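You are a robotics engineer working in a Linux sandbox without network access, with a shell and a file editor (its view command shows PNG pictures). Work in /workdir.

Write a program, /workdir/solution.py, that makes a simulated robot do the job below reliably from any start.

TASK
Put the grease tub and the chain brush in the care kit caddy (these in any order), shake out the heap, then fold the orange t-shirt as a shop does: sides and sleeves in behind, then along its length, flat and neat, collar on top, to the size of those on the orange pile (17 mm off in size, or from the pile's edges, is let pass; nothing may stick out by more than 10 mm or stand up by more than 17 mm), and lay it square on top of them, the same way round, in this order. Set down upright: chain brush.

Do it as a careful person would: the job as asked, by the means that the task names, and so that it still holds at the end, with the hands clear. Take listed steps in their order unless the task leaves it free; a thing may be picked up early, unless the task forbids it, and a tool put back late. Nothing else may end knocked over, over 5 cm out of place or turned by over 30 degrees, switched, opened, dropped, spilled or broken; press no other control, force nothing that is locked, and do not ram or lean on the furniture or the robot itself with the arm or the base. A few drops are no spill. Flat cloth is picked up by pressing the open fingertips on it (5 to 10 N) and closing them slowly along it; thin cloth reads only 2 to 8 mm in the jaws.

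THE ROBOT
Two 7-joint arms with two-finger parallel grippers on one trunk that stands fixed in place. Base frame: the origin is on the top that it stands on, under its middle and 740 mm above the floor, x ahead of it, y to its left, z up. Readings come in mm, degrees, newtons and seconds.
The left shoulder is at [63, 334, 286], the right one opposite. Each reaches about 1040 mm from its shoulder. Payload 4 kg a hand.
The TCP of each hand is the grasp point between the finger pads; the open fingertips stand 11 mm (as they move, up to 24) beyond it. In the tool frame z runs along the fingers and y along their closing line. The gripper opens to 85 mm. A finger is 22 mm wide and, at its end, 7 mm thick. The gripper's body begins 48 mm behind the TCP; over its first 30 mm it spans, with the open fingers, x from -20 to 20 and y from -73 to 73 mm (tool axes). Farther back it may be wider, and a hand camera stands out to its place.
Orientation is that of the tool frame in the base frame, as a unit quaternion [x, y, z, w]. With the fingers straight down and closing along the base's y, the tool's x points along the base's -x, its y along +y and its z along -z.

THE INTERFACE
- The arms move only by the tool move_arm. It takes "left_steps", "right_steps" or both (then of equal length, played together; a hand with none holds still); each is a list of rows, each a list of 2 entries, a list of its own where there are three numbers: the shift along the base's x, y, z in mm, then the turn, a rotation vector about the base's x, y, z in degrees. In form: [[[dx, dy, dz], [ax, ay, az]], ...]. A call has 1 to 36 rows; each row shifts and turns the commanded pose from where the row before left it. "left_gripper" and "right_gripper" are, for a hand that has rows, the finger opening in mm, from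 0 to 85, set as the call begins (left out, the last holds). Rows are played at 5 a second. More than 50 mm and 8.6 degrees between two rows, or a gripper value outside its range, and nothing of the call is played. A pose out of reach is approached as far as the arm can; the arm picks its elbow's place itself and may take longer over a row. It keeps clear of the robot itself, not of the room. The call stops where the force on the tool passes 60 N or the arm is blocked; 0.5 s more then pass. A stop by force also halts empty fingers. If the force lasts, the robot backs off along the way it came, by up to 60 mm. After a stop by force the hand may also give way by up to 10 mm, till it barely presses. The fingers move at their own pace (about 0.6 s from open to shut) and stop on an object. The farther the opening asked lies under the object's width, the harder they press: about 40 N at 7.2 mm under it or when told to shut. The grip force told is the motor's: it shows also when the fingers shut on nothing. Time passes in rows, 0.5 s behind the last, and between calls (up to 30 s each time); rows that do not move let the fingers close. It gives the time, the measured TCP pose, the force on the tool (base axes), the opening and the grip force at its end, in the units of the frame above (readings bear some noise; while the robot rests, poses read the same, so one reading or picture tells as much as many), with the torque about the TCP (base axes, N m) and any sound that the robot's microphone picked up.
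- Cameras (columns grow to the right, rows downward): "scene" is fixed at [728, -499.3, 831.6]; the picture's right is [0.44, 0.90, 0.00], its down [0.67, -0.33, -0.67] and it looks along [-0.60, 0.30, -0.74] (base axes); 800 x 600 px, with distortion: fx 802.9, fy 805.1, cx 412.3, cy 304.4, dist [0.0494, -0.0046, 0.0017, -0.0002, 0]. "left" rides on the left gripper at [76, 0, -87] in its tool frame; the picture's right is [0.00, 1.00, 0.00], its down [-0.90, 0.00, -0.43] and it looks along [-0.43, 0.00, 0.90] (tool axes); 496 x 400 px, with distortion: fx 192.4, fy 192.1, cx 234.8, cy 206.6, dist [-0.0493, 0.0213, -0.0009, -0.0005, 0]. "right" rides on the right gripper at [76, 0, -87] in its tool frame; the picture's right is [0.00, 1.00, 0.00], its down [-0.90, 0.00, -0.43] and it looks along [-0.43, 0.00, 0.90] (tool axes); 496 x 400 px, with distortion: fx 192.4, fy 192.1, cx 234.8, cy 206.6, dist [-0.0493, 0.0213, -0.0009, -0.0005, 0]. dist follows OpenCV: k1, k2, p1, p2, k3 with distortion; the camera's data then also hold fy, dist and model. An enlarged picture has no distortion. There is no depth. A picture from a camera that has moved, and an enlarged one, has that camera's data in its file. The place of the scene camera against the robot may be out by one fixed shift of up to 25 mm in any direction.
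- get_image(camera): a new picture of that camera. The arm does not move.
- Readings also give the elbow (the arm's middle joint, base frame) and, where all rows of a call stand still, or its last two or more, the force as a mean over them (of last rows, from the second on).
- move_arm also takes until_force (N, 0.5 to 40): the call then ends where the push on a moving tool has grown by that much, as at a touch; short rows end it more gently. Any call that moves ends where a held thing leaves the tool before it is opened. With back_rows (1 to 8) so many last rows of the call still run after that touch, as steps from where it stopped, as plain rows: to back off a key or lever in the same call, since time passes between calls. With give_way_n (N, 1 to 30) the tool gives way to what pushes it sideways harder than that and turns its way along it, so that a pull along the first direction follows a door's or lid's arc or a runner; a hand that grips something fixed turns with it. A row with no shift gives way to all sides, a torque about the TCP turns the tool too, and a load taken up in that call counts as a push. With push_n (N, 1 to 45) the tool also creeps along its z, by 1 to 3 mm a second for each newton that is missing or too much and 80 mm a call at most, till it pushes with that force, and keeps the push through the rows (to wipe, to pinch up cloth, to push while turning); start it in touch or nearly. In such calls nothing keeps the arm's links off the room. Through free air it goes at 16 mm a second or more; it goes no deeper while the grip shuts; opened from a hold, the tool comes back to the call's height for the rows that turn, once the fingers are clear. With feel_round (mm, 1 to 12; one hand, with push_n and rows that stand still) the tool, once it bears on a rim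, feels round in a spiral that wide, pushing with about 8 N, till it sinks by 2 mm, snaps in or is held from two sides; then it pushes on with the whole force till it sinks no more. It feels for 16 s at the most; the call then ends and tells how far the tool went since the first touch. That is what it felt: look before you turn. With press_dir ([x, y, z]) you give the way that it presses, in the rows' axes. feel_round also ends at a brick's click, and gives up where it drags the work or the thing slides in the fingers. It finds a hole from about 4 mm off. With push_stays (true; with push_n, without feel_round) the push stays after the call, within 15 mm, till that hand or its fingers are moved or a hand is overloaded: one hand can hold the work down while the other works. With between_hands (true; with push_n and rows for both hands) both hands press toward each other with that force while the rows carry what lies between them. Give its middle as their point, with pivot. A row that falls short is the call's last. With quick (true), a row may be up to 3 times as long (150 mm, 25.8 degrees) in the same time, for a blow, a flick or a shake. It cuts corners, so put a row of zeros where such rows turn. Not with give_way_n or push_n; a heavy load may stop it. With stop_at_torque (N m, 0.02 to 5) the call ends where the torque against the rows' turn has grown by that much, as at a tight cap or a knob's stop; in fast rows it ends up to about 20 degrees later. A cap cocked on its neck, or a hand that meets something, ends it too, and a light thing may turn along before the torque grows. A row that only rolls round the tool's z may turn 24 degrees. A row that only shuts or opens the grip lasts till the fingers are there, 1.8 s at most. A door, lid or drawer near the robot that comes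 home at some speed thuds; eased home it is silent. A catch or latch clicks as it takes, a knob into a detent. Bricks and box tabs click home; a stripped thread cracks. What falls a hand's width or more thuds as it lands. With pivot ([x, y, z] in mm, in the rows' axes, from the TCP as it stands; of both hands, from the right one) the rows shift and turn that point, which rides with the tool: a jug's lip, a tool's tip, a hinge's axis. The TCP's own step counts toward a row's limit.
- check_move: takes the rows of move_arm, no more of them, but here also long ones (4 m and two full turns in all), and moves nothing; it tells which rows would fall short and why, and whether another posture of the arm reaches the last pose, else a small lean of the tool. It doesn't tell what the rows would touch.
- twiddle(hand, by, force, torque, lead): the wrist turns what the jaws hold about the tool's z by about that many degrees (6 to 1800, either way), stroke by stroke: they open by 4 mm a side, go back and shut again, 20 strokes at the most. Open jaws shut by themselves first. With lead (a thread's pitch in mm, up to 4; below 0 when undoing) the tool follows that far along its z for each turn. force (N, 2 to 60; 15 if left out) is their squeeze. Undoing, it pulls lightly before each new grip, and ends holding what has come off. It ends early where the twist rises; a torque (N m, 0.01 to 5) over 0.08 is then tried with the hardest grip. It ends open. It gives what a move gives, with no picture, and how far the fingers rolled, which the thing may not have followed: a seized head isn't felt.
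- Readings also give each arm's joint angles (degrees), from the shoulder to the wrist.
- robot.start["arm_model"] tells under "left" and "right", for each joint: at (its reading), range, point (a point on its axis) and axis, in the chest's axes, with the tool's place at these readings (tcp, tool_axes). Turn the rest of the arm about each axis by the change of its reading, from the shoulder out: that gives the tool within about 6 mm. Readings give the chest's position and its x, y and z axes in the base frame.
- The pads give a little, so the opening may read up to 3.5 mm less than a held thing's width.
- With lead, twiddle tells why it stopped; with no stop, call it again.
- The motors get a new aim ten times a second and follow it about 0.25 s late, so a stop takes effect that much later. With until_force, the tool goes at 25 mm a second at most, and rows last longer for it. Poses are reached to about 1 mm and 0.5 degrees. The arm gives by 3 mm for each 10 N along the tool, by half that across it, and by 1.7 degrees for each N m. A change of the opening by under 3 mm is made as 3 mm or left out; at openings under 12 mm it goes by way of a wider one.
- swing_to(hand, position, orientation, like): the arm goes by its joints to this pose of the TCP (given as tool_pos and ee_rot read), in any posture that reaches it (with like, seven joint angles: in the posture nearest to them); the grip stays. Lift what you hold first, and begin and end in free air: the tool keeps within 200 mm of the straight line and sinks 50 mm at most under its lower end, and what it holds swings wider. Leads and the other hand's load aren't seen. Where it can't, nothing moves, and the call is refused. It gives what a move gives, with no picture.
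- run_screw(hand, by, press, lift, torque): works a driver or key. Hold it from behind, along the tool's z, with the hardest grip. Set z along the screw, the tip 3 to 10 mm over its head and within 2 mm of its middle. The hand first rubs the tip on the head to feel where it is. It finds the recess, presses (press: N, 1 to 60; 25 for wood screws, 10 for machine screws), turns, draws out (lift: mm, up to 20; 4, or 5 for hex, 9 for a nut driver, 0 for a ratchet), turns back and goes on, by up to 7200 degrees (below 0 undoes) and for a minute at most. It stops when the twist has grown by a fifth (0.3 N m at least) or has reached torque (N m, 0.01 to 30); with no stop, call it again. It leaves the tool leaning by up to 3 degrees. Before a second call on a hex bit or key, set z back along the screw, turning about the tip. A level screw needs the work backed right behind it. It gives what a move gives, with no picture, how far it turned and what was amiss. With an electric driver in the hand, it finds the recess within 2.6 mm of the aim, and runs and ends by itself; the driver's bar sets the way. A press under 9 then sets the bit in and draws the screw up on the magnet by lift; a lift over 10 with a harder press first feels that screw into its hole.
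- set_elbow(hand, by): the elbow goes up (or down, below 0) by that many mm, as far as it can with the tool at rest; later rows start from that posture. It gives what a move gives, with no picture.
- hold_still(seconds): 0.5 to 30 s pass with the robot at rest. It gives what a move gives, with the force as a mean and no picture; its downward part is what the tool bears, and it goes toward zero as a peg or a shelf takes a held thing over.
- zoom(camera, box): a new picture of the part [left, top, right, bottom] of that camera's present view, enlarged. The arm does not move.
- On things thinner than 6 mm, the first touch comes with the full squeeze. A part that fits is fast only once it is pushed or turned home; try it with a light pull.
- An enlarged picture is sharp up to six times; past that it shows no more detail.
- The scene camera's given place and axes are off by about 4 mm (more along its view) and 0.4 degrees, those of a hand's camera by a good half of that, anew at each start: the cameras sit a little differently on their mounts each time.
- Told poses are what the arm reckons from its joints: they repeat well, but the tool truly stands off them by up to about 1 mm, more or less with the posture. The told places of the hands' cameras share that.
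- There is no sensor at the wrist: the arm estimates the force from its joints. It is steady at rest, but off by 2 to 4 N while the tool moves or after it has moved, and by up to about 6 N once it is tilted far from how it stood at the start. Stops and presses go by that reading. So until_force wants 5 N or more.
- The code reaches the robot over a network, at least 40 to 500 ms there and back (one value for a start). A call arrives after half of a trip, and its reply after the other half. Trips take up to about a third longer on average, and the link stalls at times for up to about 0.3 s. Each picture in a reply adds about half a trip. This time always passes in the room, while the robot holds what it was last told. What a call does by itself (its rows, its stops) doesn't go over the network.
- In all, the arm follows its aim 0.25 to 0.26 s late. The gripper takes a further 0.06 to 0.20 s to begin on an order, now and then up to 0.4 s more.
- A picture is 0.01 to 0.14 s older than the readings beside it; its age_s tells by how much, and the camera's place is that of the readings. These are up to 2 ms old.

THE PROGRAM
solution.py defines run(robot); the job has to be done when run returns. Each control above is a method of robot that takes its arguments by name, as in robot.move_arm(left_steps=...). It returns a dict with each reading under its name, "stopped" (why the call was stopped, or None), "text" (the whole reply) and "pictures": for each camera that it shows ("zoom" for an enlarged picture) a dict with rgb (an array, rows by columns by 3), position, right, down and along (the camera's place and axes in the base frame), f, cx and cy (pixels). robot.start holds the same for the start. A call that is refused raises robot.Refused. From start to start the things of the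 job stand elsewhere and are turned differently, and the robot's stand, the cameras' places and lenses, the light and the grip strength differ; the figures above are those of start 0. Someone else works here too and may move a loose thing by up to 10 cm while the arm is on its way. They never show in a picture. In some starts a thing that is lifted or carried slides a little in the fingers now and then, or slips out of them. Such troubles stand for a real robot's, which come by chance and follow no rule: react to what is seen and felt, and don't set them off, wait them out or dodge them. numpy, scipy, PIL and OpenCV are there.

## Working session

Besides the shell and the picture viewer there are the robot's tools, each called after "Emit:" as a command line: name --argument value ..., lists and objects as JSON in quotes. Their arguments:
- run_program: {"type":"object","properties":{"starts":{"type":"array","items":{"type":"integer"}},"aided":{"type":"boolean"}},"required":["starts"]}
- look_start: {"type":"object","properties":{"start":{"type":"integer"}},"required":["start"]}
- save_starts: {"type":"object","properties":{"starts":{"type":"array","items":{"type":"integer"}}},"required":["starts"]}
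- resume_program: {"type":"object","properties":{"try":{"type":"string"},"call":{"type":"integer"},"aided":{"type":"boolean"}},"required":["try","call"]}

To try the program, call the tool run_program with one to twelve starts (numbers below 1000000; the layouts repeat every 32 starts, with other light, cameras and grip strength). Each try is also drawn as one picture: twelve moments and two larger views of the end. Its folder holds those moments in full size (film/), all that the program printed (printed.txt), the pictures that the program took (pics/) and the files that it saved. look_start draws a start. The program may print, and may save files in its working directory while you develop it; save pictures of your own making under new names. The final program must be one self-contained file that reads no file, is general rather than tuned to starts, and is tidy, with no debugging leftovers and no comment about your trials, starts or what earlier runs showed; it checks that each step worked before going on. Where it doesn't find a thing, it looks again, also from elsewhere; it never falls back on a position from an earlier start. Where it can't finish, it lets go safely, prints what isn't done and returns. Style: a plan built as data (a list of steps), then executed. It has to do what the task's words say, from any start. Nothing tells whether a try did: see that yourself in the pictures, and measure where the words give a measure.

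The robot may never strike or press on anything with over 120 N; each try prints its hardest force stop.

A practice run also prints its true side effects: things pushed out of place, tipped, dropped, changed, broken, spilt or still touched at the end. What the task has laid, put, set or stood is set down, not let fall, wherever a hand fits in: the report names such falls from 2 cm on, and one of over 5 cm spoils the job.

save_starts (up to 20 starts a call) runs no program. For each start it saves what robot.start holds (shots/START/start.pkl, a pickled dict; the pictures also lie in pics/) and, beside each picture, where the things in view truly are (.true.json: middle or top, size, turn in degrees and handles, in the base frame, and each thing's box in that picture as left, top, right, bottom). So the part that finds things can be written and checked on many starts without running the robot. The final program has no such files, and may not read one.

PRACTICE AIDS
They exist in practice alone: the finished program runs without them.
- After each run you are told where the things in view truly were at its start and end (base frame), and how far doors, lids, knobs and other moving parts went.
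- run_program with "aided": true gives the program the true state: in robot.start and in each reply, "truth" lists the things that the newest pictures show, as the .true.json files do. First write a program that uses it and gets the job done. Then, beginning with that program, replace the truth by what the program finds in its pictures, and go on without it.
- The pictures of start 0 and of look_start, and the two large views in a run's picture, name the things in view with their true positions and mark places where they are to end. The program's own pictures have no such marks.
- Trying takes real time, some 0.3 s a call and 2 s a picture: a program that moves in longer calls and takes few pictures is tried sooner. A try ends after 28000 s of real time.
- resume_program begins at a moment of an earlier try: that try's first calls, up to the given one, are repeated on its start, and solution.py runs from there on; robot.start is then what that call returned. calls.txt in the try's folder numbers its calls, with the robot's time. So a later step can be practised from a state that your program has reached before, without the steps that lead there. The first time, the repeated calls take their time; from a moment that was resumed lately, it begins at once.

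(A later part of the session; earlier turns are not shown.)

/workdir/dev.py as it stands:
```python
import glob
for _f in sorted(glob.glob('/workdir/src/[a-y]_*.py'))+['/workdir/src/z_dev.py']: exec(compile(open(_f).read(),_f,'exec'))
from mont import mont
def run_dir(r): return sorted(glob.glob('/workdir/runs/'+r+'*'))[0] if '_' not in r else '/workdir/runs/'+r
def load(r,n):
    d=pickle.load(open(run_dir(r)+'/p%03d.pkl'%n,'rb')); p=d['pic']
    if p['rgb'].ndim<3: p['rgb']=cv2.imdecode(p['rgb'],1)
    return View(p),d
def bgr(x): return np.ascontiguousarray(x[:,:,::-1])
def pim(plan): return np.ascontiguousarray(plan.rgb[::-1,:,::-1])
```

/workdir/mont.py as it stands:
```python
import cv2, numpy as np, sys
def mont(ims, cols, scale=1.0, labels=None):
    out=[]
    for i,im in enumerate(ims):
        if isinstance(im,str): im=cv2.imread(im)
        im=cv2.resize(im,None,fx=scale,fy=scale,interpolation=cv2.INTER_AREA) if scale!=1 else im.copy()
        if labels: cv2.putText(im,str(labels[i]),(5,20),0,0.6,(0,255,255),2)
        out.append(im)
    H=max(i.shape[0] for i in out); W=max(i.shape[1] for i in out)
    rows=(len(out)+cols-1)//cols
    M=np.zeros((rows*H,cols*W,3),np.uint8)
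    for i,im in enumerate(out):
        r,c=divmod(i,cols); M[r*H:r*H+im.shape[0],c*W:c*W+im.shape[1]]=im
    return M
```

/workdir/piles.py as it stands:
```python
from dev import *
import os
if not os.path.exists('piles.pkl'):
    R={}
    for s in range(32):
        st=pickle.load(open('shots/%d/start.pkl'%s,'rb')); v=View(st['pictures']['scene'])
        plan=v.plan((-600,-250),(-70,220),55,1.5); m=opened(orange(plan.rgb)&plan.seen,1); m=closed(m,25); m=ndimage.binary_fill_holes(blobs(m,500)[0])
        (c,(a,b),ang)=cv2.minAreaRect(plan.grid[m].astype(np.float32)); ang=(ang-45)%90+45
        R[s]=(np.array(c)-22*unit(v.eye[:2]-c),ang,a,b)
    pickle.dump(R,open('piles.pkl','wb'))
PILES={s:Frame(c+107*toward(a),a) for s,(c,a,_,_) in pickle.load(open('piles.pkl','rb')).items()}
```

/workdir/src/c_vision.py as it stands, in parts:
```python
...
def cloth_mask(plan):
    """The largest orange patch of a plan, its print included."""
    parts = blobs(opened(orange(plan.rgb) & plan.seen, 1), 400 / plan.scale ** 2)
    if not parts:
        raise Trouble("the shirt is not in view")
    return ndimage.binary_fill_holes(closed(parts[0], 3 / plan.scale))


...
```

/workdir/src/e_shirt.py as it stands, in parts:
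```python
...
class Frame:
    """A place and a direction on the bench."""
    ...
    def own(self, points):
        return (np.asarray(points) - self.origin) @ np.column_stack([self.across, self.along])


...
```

```bash
cd /workdir && cat src/f_kit.py; cat runs/034*/log.txt 2>/dev/null | cut -c1-220 | tail -40; ls runs | tail -8; cat pics.py t7.py
```

```text
# ---------------------------------------------------------------------------------------------
# Finding the care kit
# ---------------------------------------------------------------------------------------------
CADDY_SIZE, CADDY_RIM, TRAY_OFFSET, TRAY_HALF, TRAY_FLOOR = (180.0, 268.0), 22.0, -44.0, 85.0, 4.0
BENCH_EDGE = -250.0


def balanced(plan):
    """The plan's colours as shares of the bench top's grey."""
    rgb = cv2.GaussianBlur(plan.rgb, (0, 0), 0.8).astype(np.float32) + 1
    plain = rgb[plan.seen & (rgb.min(2) > 0.7 * rgb.max(2)) & (rgb[..., 1] < 1.09 * rgb.mean(2))]
    level = plain.sum(1)
    low, high = np.percentile(level, [70, 92])
    return rgb / np.median(plain[(level >= low) & (level <= high)], 0)


def seen_at(plan, image, offset):
    """What each place of a plan finds in an image, so far away from itself."""
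    shift = np.column_stack([np.eye(2), -np.asarray(offset) / plan.scale])
    return cv2.warpAffine(image, shift, image.shape[::-1], borderMode=cv2.BORDER_REPLICATE)


def summit(plan, score):
    peak = plan.grid.reshape(-1, 2)[np.argmax(score)]
    return plan.grid[(score >= 0.9 * score.max()) & (norm(plan.grid - peak) < 8)].mean(0)


def boxes(plan, mask, least):
    """Middle, direction of the long side, width and length of each patch."""
    for part in blobs(mask & plan.seen & (plan.grid[..., 1] > BENCH_EDGE), least):
        centre, (a, b), angle = cv2.minAreaRect(plan.grid[part].astype(np.float32))
        yield Frame(centre, (angle + 90 * (b > a)) % 180), min(a, b), max(a, b), part


def best_box(plan, mask, size, tolerance):
    found = [(np.hypot(width - size[0], length - size[1]), frame)
             for frame, width, length, _ in boxes(plan, mask, 0.4 * size[0] * size[1])]
    misfit, frame = min(found, key=lambda item: item[0], default=(np.inf, None))
    return frame if misfit < tolerance else None


def find_caddy(view, low, high):
    """The caddy: a box of its size that is darker than the bench on all four sides."""
    plan = view.plan(low, high, CADDY_RIM, 2)
    grey = np.log(cv2.GaussianBlur(plan.rgb, (0, 0), 0.7).max(2) + 10.0).astype(np.float32)
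    best, found = 0.08, None
    for angle in range(60, 121, 3):
        sides = []
        for turn, reach, length in ((0, *CADDY_SIZE[::-1]), (90, *CADDY_SIZE), (180, *CADDY_SIZE[::-1]), (270, *CADDY_SIZE)):
            out = toward(angle + turn)
            step = np.clip(seen_at(plan, grey, 6 * out) - seen_at(plan, grey, -4 * out), -0.2, 0.5)
            sides.append(np.mean([seen_at(plan, step, reach / 2 * out + share * length * left_of(out))
                                  for share in np.linspace(-0.45, 0.45, 10)], 0))
        score = (np.min(sides, 0) + np.mean(sides, 0)) / 2 * (np.min(sides, 0) > 0.04)
        if score.max() > best:
            best, found = score.max(), Frame(summit(plan, score), angle)
    log("caddy", round(best, 2)) #DEV
    return found


def find_brush(view, low, high, z=35.0):
    """The brush's wooden back."""
    plan = view.plan(low, high, z)
    colour = balanced(plan)
    r, g, b = cv2.split(colour)
    hue = (g - b) / np.maximum(r - b, 0.01)
    wood = opened((r - b > 0.22 * r) & (r > 0.35) & (hue > 0.3) & (hue < 0.74), 3)
    for part in blobs(wood, 500):
        wood[part] = r[part] > 0.82 * np.percentile(r[part], 70)
    return best_box(plan, opened(wood, 2), (20, 60), 16)


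def find_tub(view, low, high, z=38.0):
    """The tub's lid: a round white patch that is brighter than all round it."""
    plan = view.plan(low, high, z)
    colour = balanced(plan)
    white = cv2.GaussianBlur(closed_grey(colour.min(2), 3), (0, 0), 0.8)
    steps = [np.clip(seen_at(plan, white, 17 * toward(angle)) - seen_at(plan, white, 23.5 * toward(angle)), -0.1, 0.25)
             for angle in range(0, 360, 15)]
    roundness = (np.mean(steps, 0) + np.percentile(steps, 25, axis=0)) / 2
    lettered = cv2.blur(np.clip(colour[..., 0] - colour[..., 1:].max(2), 0, 0.15), (21, 21)) > 0.004
    score = roundness * (1 + lettered) * (cv2.erode(white, disc(14)) > 0.8) * plan.seen * (plan.grid[..., 1] > BENCH_EDGE)
    DEV["tub"] = (score.max(), score[norm(plan.grid - summit(plan, score)) > 25].max()) #DEV
    return Frame(summit(plan, score), 90) if score.max() > 0.15 else None


def find_bottles(view, low, high):
    """Middles and heights of the green and blue bottles and their caps."""
    plan = view.plan(low, high, 20)
    r, g, b = cv2.split(balanced(plan))
    strong = np.maximum(g, b)
    vivid = opened((strong - r > 0.5 * strong) & (strong - r > 0.17) | (strong - r > 0.24), 2)
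    for _, width, length, part in boxes(plan, closed(vivid, 3), 80):
        if length < 90:
            tall = width > 25
            seen = view.project([*plan.grid[part].mean(0), plan.z])
            yield view.on_level(seen, 58 if tall else 18)[0], 98 if tall else 20


# ---------------------------------------------------------------------------------------------
# Putting things in the caddy
# ---------------------------------------------------------------------------------------------
KIT_AREA = ((220.0, BENCH_EDGE), (780.0, 200.0))
TUB = {"name": "grease tub", "find": find_tub, "size": (40, 40, 38), "turns": range(0, 360, 15), "spot": (-30, 35)}
BRUSH = {"name": "chain brush", "find": find_brush, "size": (20, 60, 36), "turns": (0, 180), "spot": (25, -30)}


def bottle_rods(centre, height):
    if height < 50:
        return [upright_rod(centre, height, 9)]
    return [upright_rod(centre, 0.7 * height, 17), upright_rod(centre, height, 6)]


def caddy_rods(caddy):
    corners = caddy.place(np.array([-1, 1, 1, -1, -1]) * (CADDY_SIZE[0] / 2 - 4), np.array([-1, -1, 1, 1, -1]) * (CADDY_SIZE[1] / 2 - 4))
    return [[*a, CADDY_RIM - 5, *b, CADDY_RIM - 5, 5] for a, b in zip(corners, corners[1:])]


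def thing_rods(thing, frame):
    width, length, height = thing["size"]
    ends = frame.place(0, np.array([-1, 1]) * (length - width + 1) / 2)
    return [[*ends[0], z, *ends[1], z, width / 2 + 2] for z in (width / 2, height - width / 3)]


def look_over_kit(job):
    """Finds the caddy, the bottles and the things that belong in the caddy."""
    arms = job.arms
    for centre, height, yaw in (((490, -40), 470, 90), ((540, -60), 430, 60), ((450, -20), 500, 110)):
        arms.travel({"right": [moved(arms.aim["right"][:4], up=max(150 - arms.aim["right"][2], 0)), viewpoint(centre, height, yaw)]})
        arms.untwist("right")
        view = close_view(arms, "right", *KIT_AREA, CADDY_RIM)
        caddy = find_caddy(view, *KIT_AREA)
        bottles = list(find_bottles(view, *KIT_AREA))
        places = {thing["name"]: thing["find"](view, *KIT_AREA) for thing in (TUB, BRUSH)}
        if caddy and all(places.values()):
            job.caddy, job.bottles, job.places = caddy, bottles, places
            return
    raise Trouble("the caddy, the tub or the brush is not in view")


def kit_rods(job, but=None):
    rods = caddy_rods(job.caddy) + [rod for bottle in job.bottles for rod in bottle_rods(*bottle)]
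    return np.array(rods + [rod for thing in (TUB, BRUSH) if thing is not but for rod in thing_rods(thing, job.places[thing["name"]])])


def in_tray(job, frame):
    return np.all(np.abs(job.caddy.own(frame.origin) - [0, TRAY_OFFSET]) < TRAY_HALF - 15)


def backed_off(q, by):
    """The pose drawn back along the fingers."""
    back = np.array(q, float)
    back[..., :3] -= by * tool_axes(q)[..., 2]
    return back


def choose_grasp(arms, thing, frame, opening):
    """The clearest way to take a standing thing by its sides."""
    yaws = [in_range("right", frame.origin, frame.angle + turn) for turn in thing["turns"]]
    poses = np.vstack([with_leans([*frame.origin, z, yaw]) for yaw in yaws for z in (12, 18, 24)])
    sideways = np.abs(np.sum(poses[:, 4:] * left_of(toward(poses[:, 3])).T, 1))
    cost = sum(arms.strain("right", backed_off(poses, by), opening, 0, arms.other_arm("right")) for by in (0, 30)) / 2
    cost += 3 * sideways + 0.8 * poses[:, 2] + 0.04 * np.abs(poses[:, 3] - arms.aim["right"][3])
    return poses[np.argmin(cost)]


def hover_over(job, thing, opening):
    """Brings the open hand over a thing, until a last look shows it still in place. Gives the grasp."""
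    arms, frame = job.arms, job.places[thing["name"]]
    for _ in range(4):
        grasp = choose_grasp(arms, thing, frame, opening)
        hover = backed_off(grasp, 80)
        above = backed_off(grasp, 170)
        arms.travel({"right": [[*arms.aim["right"][:3], above[3]], moved(above[:4], up=60)]}, grip=opening)
        arms.go({"right": above})
        arms.untwist("right")
        arms.go({"right": hover})
        area = frame.origin - 130, frame.origin + 130
        seen = thing["find"](arms.look("right"), *area)
        log("hover", thing["name"], grasp.round(), seen and (seen.origin - frame.origin).round(1)) #DEV
        if seen is None:
            raise Trouble("the %s is no longer where it was seen" % thing["name"])
        shift, turn = seen.origin - frame.origin, wrap(2 * (seen.angle - frame.angle)) / 2
        if norm(shift) < 9 and abs(turn) < 10:
            return moved(grasp, shift)
        frame = seen
    raise Trouble("the %s does not stay in place" % thing["name"])


def carrying_height(job, thing, start, end):
    """How high a thing has to be lifted to pass over all that stands on its way."""
    way = np.linspace(start, end, 30)
    tops = [rod[5] + rod[6] for rod in kit_rods(job, thing)
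            if norm(way[:, None] - np.linspace(rod[:2], rod[3:5], 20)).min() < rod[6] + thing["size"][1] / 2 + 4]
    return max(tops + [CADDY_RIM]) + 12


def stow(job, thing):
    """Stands a thing in the caddy's tray, and looks whether it is there."""
    arms, width = job.arms, thing["size"][0]
    if in_tray(job, job.places[thing["name"]]):
        return
    arms.things = kit_rods(job, thing)
    opening = width + 20
    grasp = hover_over(job, thing, opening)
    if arms.go({"right": [backed_off(grasp, 45), grasp]}, step=5, until_force=7):
        raise Trouble("the fingers met something on their way to the %s" % thing["name"])
    arms.grip(["right"], width - 7, rows=3)
    if abs(arms.gap("right") - width) > 5:
        raise Trouble("the %s is not in the jaws" % thing["name"])
    spot = job.caddy.place(thing["spot"][0], thing["spot"][1] + TRAY_OFFSET)
    lifted = moved(grasp, up=carrying_height(job, thing, grasp[:2], spot))
    over = moved(lifted, spot - grasp[:2])
    arms.go({"right": [lifted, lifted, over, over]}, step=35)
    arms.go({"right": moved(grasp, spot - grasp[:2], TRAY_FLOOR - 4)}, step=5, until_force=7)
    arms.grip(["right"], opening)
    arms.go({"right": backed_off(arms.aim["right"], 110)})
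    look_over_kit(job)
    if not in_tray(job, job.places[thing["name"]]):
        raise Trouble("the %s is not in the caddy" % thing["name"])
resumed 030_start9 lay the shirt on the pile 104 229.3
#105 l 12 r  6 t233.2 [280, 197, 290, -90, 0, 0] e0.9 F [0, 0, -2] gap 29.7  sw-1 q 56 23 3 75 -1 81 82 
#105 r 12 r  6 t233.2 [449, -41, 260, 20, 0, 0] e1.0 F [0, -1, 2] gap 30.4  sw4 q -23 -9 -16 118 -2 69 -16 
#106 pic 1 left  [[334, 146, 18], [343, 193, 10], [257, 181, 25], [298, 187, 12], [368, 165, 2]] open 0.28 top 45.0
#107 pic 2 left zoom [[334, 146, 18], [343, 193, 10], [257, 181, 25], [298, 187, 12], [368, 165, 2]] open 0.28 top 45.0
{'left': (np.float64(356.7486219963359), np.float64(231.03541894952156), np.float64(116.40999999999998)), 'right': (np.float64(315.1132459106061), np.float64(97.97860145702128), np.float64(216.41))}
#108 l 28 r  4 t240.1 [357, 233, 130, 117, -2, -3] e1.6 F [-1, 0, 0] gap 29.7  sw-34 q 71 47 48 76 -37 74 -93 
#108 r 28 r  4 t240.1 [315, 98, 131, 216, 0, 0] e0.9 F [1, -1, 2] gap 30.4  sw-12 q 1 15 -42 125 15 43 116 
#109 l  5 r  6 t241.8 [357, 231, 4, 116, 0, -4] e2.5 F [-1, -1, 6] gap 50.2  sw-33 q 70 56 42 85 -46 57 -85 
#109 r  5 r  6 t241.8 [314, 100, 4, 216, 0, 1] e4.4 F [-1, -1, 13] gap 51.5  sw-11 q 21 33 -19 135 40 16 93 
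#110 l  2 r 16 t243.7 [357, 228, 6, 116, 0, -4] e5.8 F [-1, -5, 10] gap 4.3  sw-33 q 70 55 42 85 -46 57 -85 
#110 r  2 r 16 t243.7 [315, 104, 7, 216, 0, 1] e8.7 F [0, 3, 19] gap 6.9  sw-12 q 21 33 -20 134 39 16 93 
#111 pic 3 scene  [[344, 142, 9], [358, 197, 4], [276, 180, 24], [313, 185, 10], [373, 166, 9]] open 0.26 top 44.0
#112 pic 4 scene zoom [[344, 142, 9], [358, 197, 4], [276, 180, 24], [313, 185, 10], [373, 166, 9]] open 0.26 top 44.0
#113 l  8 r 20 t246.4 [287, 245, 150, 116, 0, -8] e3.0 F [0, -4, -1] gap 4.3  sw-28 q 72 36 48 93 -37 67 -85 
#113 r  8 r 20 t246.4 [247, 115, 151, 216, 0, 0] e1.1 F [1, 1, 0] gap 5.9  sw-12 q 13 15 -43 121 14 48 104 
#114 pic 5 scene  [[274, 156, 151], [291, 211, 140], [235, 182, 65], [247, 192, 103], [302, 180, 153]] open 0.15 top 175.0
#115 pic 6 scene zoom [[274, 156, 151], [291, 211, 140], [235, 182, 65], [247, 192, 103], [302, 180, 153]] open 0.15 top 175.0
#116 l  8 r 15 t249.2 [190, 269, 290, 116, 0, -8] e2.6 F [1, -3, -4] gap 4.3  sw-16 q 83 14 56 95 -20 80 -94 
#116 r  8 r 15 t249.2 [150, 138, 292, 216, 0, 0] e1.1 F [1, 2, -1] gap 5.9  sw-11 q 24 11 -49 96 8 76 95 
#117 l  4 r  8 t250.6 [190, 269, 290, 116, 0, -8] e2.5 F [1, -3, -4] gap 4.3  sw-16 q 83 14 56 95 -20 80 -94 
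#117 r  4 r  8 t250.6 [150, 138, 291, 216, 0, 0] e0.9 F [1, 2, -1] gap 5.9  sw-11 q 24 11 -49 96 8 76 95 
#118 pic 7 scene  [[177, 178, 291], [194, 234, 281], [146, 206, 196], [149, 217, 238], [204, 203, 293]] open 0.12 top 315.0
#119 pic 8 scene zoom [[177, 178, 291], [194, 234, 281], [145, 206, 196], [148, 217, 238], [204, 203, 293]] open 0.12 top 315.0
#120 l 14 r 24 t254.5 [205, 266, 155, 116, 0, -8] e2.1 F [-2, -3, 0] gap 4.3  sw-23 q 76 26 52 108 -33 61 -80 
#120 r 14 r 24 t254.5 [165, 135, 156, 216, 0, 0] e1.2 F [2, 2, 2] gap 5.9  sw-15 q 29 19 -43 114 17 51 88 
#121 pic 9 scene  [[192, 176, 156], [209, 231, 146], [160, 208, 54], [162, 216, 100], [219, 201, 157]] open 0.12 top 180.0
#122 pic 10 scene zoom [[192, 176, 155], [209, 231, 146], [161, 208, 54], [163, 215, 100], [219, 201, 157]] open 0.12 top 180.0
#123 l 14 r 26 t258.4 [71, 298, 11, 116, 0, -8] e2.6 F [1, -4, 6] gap 4.0  sw-17 q 55 33 34 140 -63 29 -36 
#123 r 14 r 26 t258.4 [32, 169, 13, 216, 0, 0] e4.9 F [3, 1, 10] gap 5.9  sw-20 q 59 43 -29 107 33 37 61 
#124 pic 11 scene  [[59, 209, 17], [76, 266, 12], [127, 218, 10], [95, 222, 9], [81, 238, 28]] open 0.22 top 53.0
#125 pic 12 scene zoom [[59, 209, 17], [76, 266, 12], [127, 218, 10], [95, 222, 9], [81, 238, 29]] open 0.22 top 53.0
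#126 l  2 r 27 t261.9 [71, 298, 12, 116, 0, -8] e3.3 F [-3, -1, -1] gap 39.9  sw-17 q 56 33 35 140 -62 29 -37 
#126 r  2 r 27 t261.9 [32, 171, 15, 216, 0, 1] e7.6 F [0, 0, 2] gap 39.6  sw-20 q 59 43 -29 107 33 37 61 
#127 l 32 r 16 t269.9 [144, 230, 288, -90, 0, 0] e1.7 F [1, -1, -1] gap 39.9  sw-3 q 83 4 33 101 -2 74 85 
#127 r 32 r 16 t269.9 [449, -40, 258, 20, 0, 0] e2.3 F [-1, 0, 1] gap 39.9  sw0 q 1 -9 4 119 0 69 -22 
#128 pic 13 left  [[40, 220, 28], [65, 262, 22], [127, 214, 7], [96, 221, 10], [72, 236, 35]] open 0.24 top 52.0
#129 pic 14 left zoom [[40, 220, 28], [65, 262, 22], [127, 214, 7], [96, 221, 10], [72, 236, 35]] open 0.24 top 52.0
#130 pic 15 scene  [[40, 220, 28], [65, 262, 22], [127, 214, 7], [96, 221, 10], [72, 236, 35]] open 0.24 top 52.0
#131 pic 16 scene zoom [[40, 220, 28], [65, 262, 22], [127, 214, 7], [96, 221, 10], [72, 236, 35]] open 0.24 top 52.0
030_start4
030_start6
030_start8
030_start9
031_start1
032_start9
033_start9
034_start9
"montage of pictures: run:n run:n ..."
from dev import *
import sys
ims=[];lab=[]
sc=float(sys.argv[1])
for a in sys.argv[2:]:
    r,n=a.split(':')
    for d in sorted(glob.glob('runs/'+r+('' if 'start' in r else '_*'))):
        for k in n.split(','):
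            try: im=bgr(load(d[5:],int(k))[0].rgb)
            except FileNotFoundError: continue
            f=sc*min(800/im.shape[1],600/im.shape[0]); ims.append(cv2.resize(im,None,fx=f,fy=f,interpolation=cv2.INTER_AREA)); lab.append(d[5:]+':'+k)
cv2.imwrite('v/a.png',mont(ims,min(len(ims),int(1650/(800*sc))),1,lab))
exec(open('/workdir/piles.py').read())
sw=np.radians(np.arange(-110,111,10))
def best(p,y,z,x=-68):
    stop=[*p.place(x,y),z,p.angle-90]
    out=[]
    for yaw in (p.angle-90,p.angle+90):
        stop[3]=in_range('right',stop[:2],yaw); P=with_leans(stop)
        for s in sw:
            c=clearances('right',P,8,s,np.zeros((0,7)),np.array([[*FOOT['left'],h,50] for h in (50,120,200,290)]))
            balls=arm_balls('right',P,8,s)[0]
            m=np.min([c['joints'],c['post'],c['wall'],c['itself'],c['other arm'],(balls[:,8:,2]-balls[:,8:,3]).min(1)],0)
            n=len(hand_balls(8)); el=balls[:,n+3,:3]; wr=balls[:,n-5,:3]
            pts=np.stack([np.tile([*FOOT['right'],286],(len(el),1)),el,wr,P[:,:3]],1); pole=-(6+(np.maximum(pts[...,2],120)-120)*144/820)
            ang=np.arctan2(pts[...,1]-pole,pts[...,0]-pole); side=(np.diff(np.unwrap(ang,axis=1),axis=1).sum(1))>0
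            sc=np.minimum(m,40)-0.25*norm(P[:,4:])-0.1*abs(np.degrees(s))-1000*~side; k=np.argmax(sc); out.append((sc[k],int(m[k])-1000*int(not side[k]),int(round(np.degrees(s))),P[k,3:].round().astype(int).tolist()))
    return max(out)[1:]
for s,p in sorted(PILES.items(),key=lambda i:i[1].origin[1]):
    print(s,p.place(0,-107).round(),round(p.angle),*[str(best(p,y,z)).replace(' ','') for y,z in ((-210,280),(-110,190),(-20,70))])
```

```bash
cd /workdir && python3 pics.py 0.66 034:2,8,10,12,14,16
```

```text
(no output)
```

View /workdir/v/a.png

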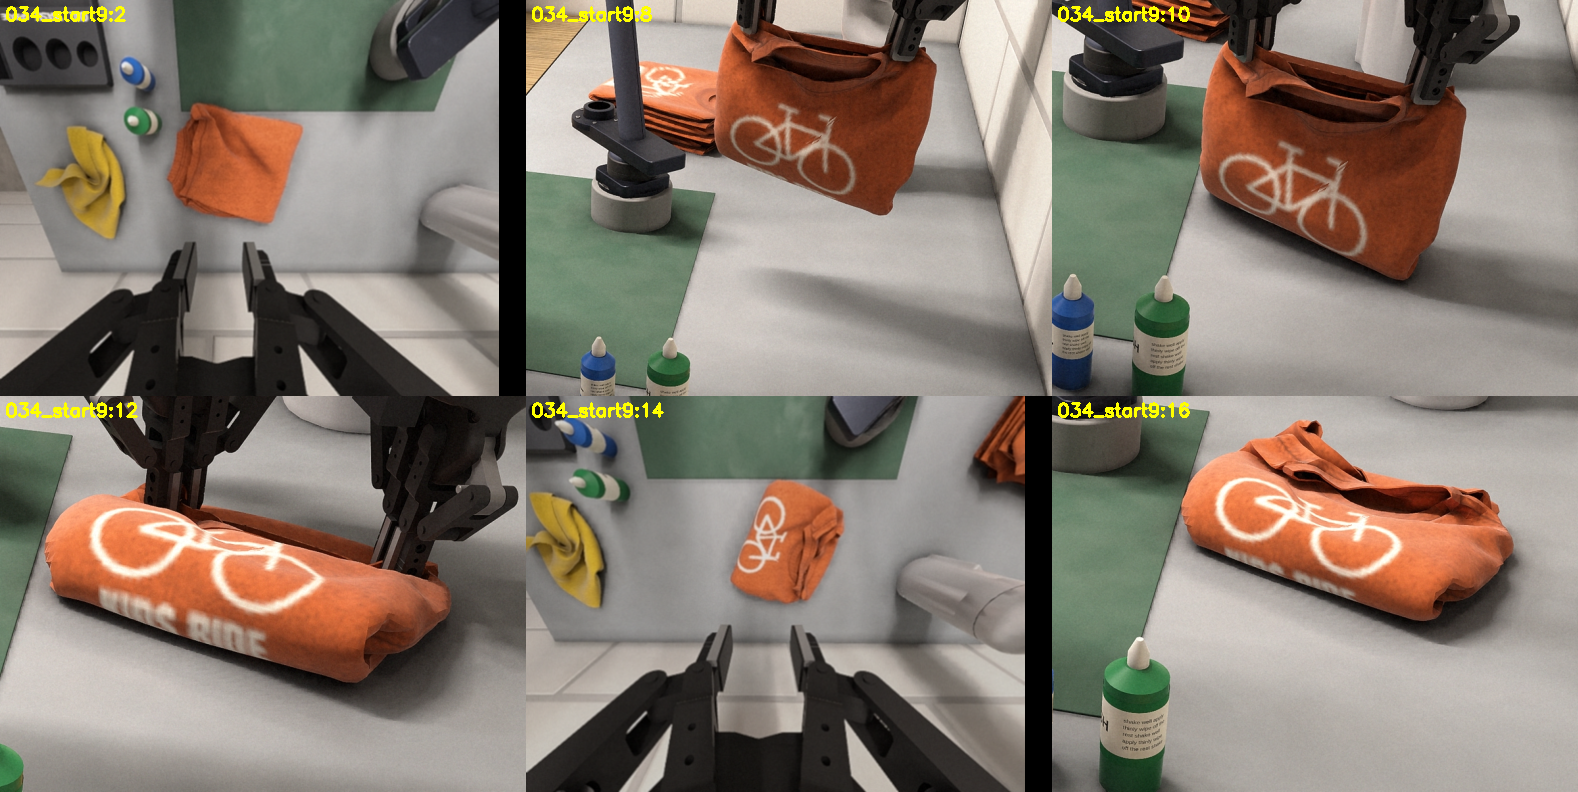

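```bash
cd /workdir && cat dev.py hm.py pilev.py | head -90; cat > t8.py <<'EOF'
from dev import *
import sys
ims=[]
for run,n,z in [('034_start9',2,10),('034_start9',14,15)]:
    v=load(run,n)[0]
    plan=v.plan((-50,30),(420,400),z); m=cloth_mask(plan)
    f=Frame((0,0),-13.6); own=f.own(plan.grid[m]); print(np.ptp(own,axis=0), own.min(0), own.max(0))
    ims.append(cv2.resize(bgr(plan.rgb)[::-1],None,fx=1.7,fy=1.7))
cv2.imwrite('v/a.png',np.hstack(ims))
EOF
python3 t8.py
```

```text
import glob
for _f in sorted(glob.glob('/workdir/src/[a-y]_*.py'))+['/workdir/src/z_dev.py']: exec(compile(open(_f).read(),_f,'exec'))
from mont import mont
def run_dir(r): return sorted(glob.glob('/workdir/runs/'+r+'*'))[0] if '_' not in r else '/workdir/runs/'+r
def load(r,n):
    d=pickle.load(open(run_dir(r)+'/p%03d.pkl'%n,'rb')); p=d['pic']
    if p['rgb'].ndim<3: p['rgb']=cv2.imdecode(p['rgb'],1)
    return View(p),d
def bgr(x): return np.ascontiguousarray(x[:,:,::-1])
def pim(plan): return np.ascontiguousarray(plan.rgb[::-1,:,::-1])
"hm.py 'u,v,angle' z0 run:n,n,n ... : relief about a centre"
from dev import *
import sys
ims=[];lab=[]
for a in sys.argv[3:]:
    r,ns=a.split(':'); vs=[load(r,int(n))[0] for n in ns.split(',')]; z0=float(sys.argv[2])
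    if sys.argv[1]=='pile':
        t=[t for t in load(r,int(ns.split(',')[0]))[1]['truth'] if t['name'].startswith('folded') and t['centre'][2]>45][0]; F=Frame((BENCH.T@t['centre'])[:2],135+t['yaw'])
    else: u,v_,ang=eval(sys.argv[1]); F=Frame((u,v_),ang)
    X,Y=np.meshgrid(np.arange(-130,130,1.),np.arange(150,-150,-1.)); P=F.place(-X,Y)
    t0=time.time(); H=relief(vs,P,np.arange(z0-4,z0+62,1.5))
    px=vs[0].project(np.dstack([P,ndimage.gaussian_filter(H,3)])).astype(np.float32); rgb=cv2.remap(vs[0].rgb,px[...,0],px[...,1],cv2.INTER_CUBIC)
    m=ndimage.binary_fill_holes(closed(orange(rgb),4)); inner=~grown(~m,8)
    print(a,'%.1fs'%(time.time()-t0),'pct 5,25,50,75,95,99.5',np.percentile(H[inner]-z0,[5,25,50,75,95,99.5]).round(0))
    c=cv2.applyColorMap(np.clip((H-z0)*255/50,0,255).astype(np.uint8),cv2.COLORMAP_TURBO); c[~m]//=4
    for im in (bgr(rgb),c):
        im=cv2.resize(im,None,fx=1.5,fy=1.5); cv2.rectangle(im,(int((130-92)*1.5),int((150-108)*1.5)),(int((130+92)*1.5),int((150+114)*1.5)),(255,255,255),1); ims.append(im); lab.append(a)
    for y in range(45,280,30):
        for x in range(50,220,32): cv2.putText(ims[-1],'%d'%(H[y,x]-z0),(int(x*1.5)-7,int(y*1.5)+4),0,0.4,(0,0,0),1)
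cv2.imwrite('v/a.png',mont(ims,min(4,len(ims)),1,lab))
"pilev.py run:n ... : plan in the true pile frame; other pics as run:n:raw"
from dev import *
import sys
ims=[];lab=[]
for a in sys.argv[1:]:
    r,n,*k=a.split(':'); v,d=load(r,int(n))
    if k and k[0]=='raw':
        im=bgr(v.rgb); s=430/max(im.shape[:2]); im=cv2.resize(im,None,fx=s,fy=s,interpolation=cv2.INTER_AREA); im=np.pad(im,((0,430-im.shape[0]),(0,430-im.shape[1]),(0,0)))
    else:
        ts=[]
        for m in range(int(n),0,-1):
            ts+=[t for t in load(r,m)[1]['truth'] or [] if t['name'].startswith('folded') and t['centre'][2]>45]
            if ts: break
        t=ts[0]; F=Frame((BENCH.T@t['centre'])[:2],135+t['yaw'])
        X,Y=np.meshgrid(np.arange(430)*.7-150,150-np.arange(430)*.7); P=F.place(-X,Y)
        px=v.project(np.dstack([P,np.full_like(X,float(k[0]) if k else 76)])).astype(np.float32); im=bgr(cv2.remap(v.rgb,px[...,0],px[...,1],cv2.INTER_CUBIC))
        cv2.rectangle(im,(int((150-92)/.7),int((150-108)/.7)),(int((150+92)/.7),int((150+114)/.7)),(255,255,0),1)
    ims.append(im); lab.append(a)
cv2.imwrite('v/a.png',mont(ims,4,1,lab))
[200.58286644 226.04281174] [145.87112147  95.83505418] [346.4539879  321.87786592]
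[220.32122165 187.07200606] [119.80113546 -47.18538536] [340.12235711 139.8866207 ]
```

View /workdir/v/a.png

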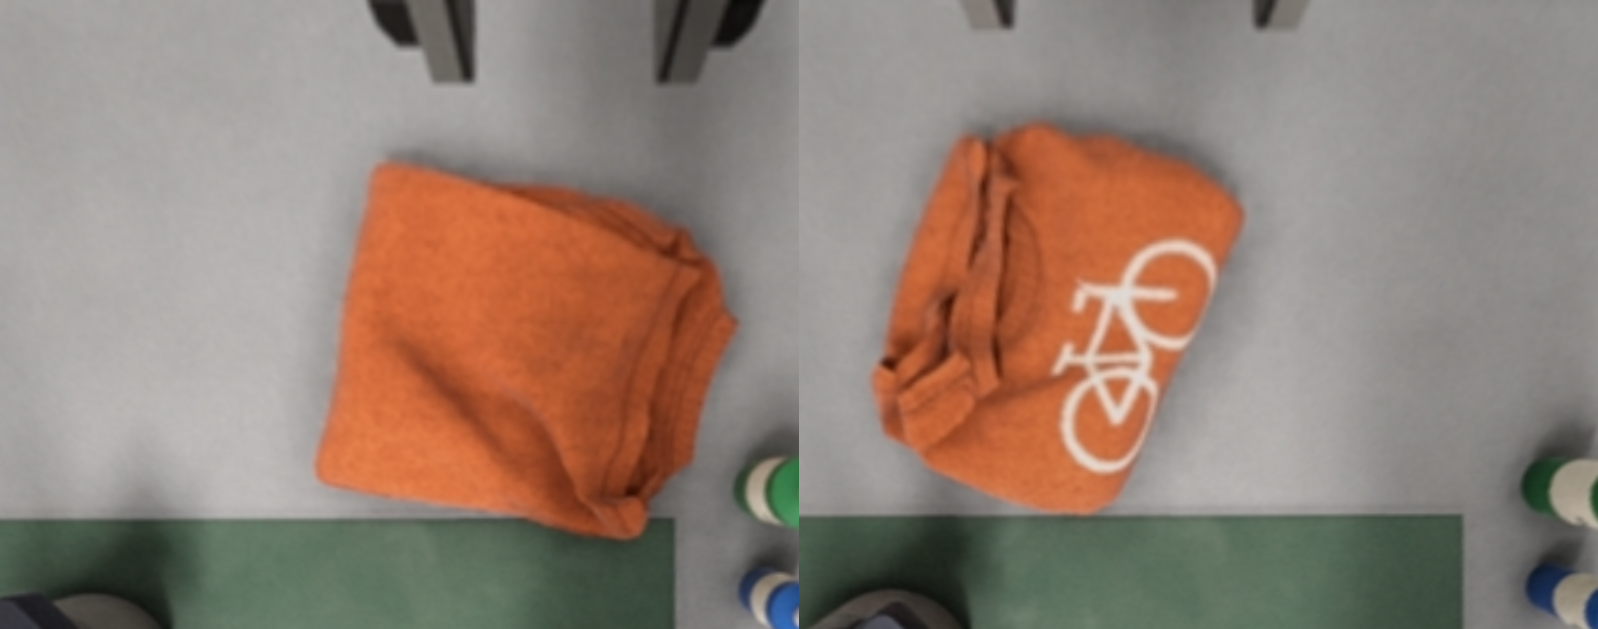

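```bash
cd /workdir && cat stages.py && python3 stages.py 030 0.75 de 2 4 9 17 8 1 0 3 2>&1 | tail -3; ls runs | grep 030; ls runs/030_start9 runs/030_start9/film | head -60
```

```text
"stages.py RUN scale which starts... : the shirt before the named steps (in its own frame), and the end on the pile"
from dev import *
import sys,re
run_,sc,which=sys.argv[1],float(sys.argv[2]),sys.argv[3]
dirs=[d for d in sorted(glob.glob('runs/%s_start*'%run_),key=lambda d:int(d.split('start')[1])) if len(sys.argv)<5 or d.split('start')[1] in sys.argv[4:]]
def flat(v,F,x0,x1,y0,y1,z):
    X,Y=np.meshgrid(np.arange(x1,x0,-sc),np.arange(y1,y0,-sc)); P=F.place(X,Y)
    px=v.project(np.dstack([P,np.full_like(X,z)])).astype(np.float32); im=cv2.GaussianBlur(v.rgb,(0,0),0.4*sc); im=bgr(cv2.remap(im,px[...,0],px[...,1],cv2.INTER_LINEAR))
    m=orange(im[:,:,::-1]); g=200/max(np.median(im[...,2][m]) if m.any() else 200,60)
    return np.clip(im*g,0,255).astype(np.uint8),(lambda x,y:(int((x1-x)/sc),int((y1-y)/sc)))
def pile_frame(r,n):
    for m in range(n,0,-1):
        ts=[t for t in load(r,m)[1]['truth'] or [] if t['name'].startswith('folded') and t['centre'][2]>45]
        if ts: return Frame((BENCH.T@ts[0]['centre'])[:2],135+ts[0]['yaw'])
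rows=[]
for d in dirs:
    r=d[5:]; L=open(d+'/log.txt').read(); S=[eval(l) for l in open(d+'/states.txt')]
    pics={m[0]:int(m[1]) for m in re.findall(r'== (.*) call \d+ pic (\d+)',L)}; st={s['name']:s for s in S}
    ims=[]
    for key,name,box,z in (('a','fold the first side in',(-270,270,-470,30),6),('b','fold the second side in',(-130,270,-470,30),8),('c','fold the shirt along its length',(-130,130,-470,30),10),('d','find the pile',(-130,130,-260,30),16)):
        if key in which and name in pics and pics[name]:
            im,px=flat(load(r,pics[name])[0],Frame(*st[name]['shirt']),*box,z)
            cv2.rectangle(im,px(92,-2),px(-92,-224),(255,255,0),1); ims.append(im)
    if 'e' in which:
        last=len(glob.glob(d+'/p0*.pkl')); F=pile_frame(r,last)
        if F and last>5 and load(r,last)[1]['aim']['left'][0]<-80:
            im,px=flat(load(r,last-4)[0],F,-150,150,-160,150,78); cv2.rectangle(im,px(92,108),px(-92,-114),(255,255,0),1); ims.append(im)
    if ims:
        h=max(i.shape[0] for i in ims); row=np.hstack([np.pad(i,((0,h-i.shape[0]),(0,2),(0,0))) for i in ims]); cv2.putText(row,r.split('start')[1],(3,16),0,0.6,(0,255,255),2); rows.append(row)
w=max(r.shape[1] for r in rows); h=max(r.shape[0] for r in rows); rows=[np.pad(r,((0,h+2-r.shape[0]),(0,w-r.shape[1]),(0,0))) for r in rows]
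n=max(1,min(len(rows),1750//w)); rows+=[rows[0]*0]*(-len(rows)%n)
cv2.imwrite('v/a.png',np.vstack([np.hstack(rows[i:i+n]) for i in range(0,len(rows),n)]))
030_start0
030_start1
030_start11
030_start13
030_start16
030_start17
030_start2
030_start3
030_start4
030_start6
030_start8
030_start9
runs/030_start9:
calls.txt
d011_heap.jpg
d013_apex.jpg
d015_hem.jpg
film
film.png
log.txt
p001.pkl
p002.pkl
p003.pkl
p004.pkl
p005.pkl
p006.pkl
p007.pkl
p008.pkl
p009.pkl
p010.pkl
p011.pkl
p012.pkl
p013.pkl
p014.pkl
p015.pkl
p016.pkl
p017.pkl
p018.pkl
p019.pkl
p020.pkl
p021.pkl
p022.pkl
p023.pkl
p024.pkl
p025.pkl
p026.pkl
p027.pkl
p028.pkl
p029.pkl
p030.pkl
p031.pkl
p032.pkl
pics
printed.txt
solution.py
states.txt

runs/030_start9/film:
00_0s.png
01_24s.png
02_42s.png
03_53s.png
04_72s.png
05_97s.png
06_118s.png
07_140s.png
08_170s.png
09_192s.png
10_233s.png
11_268s.png
```

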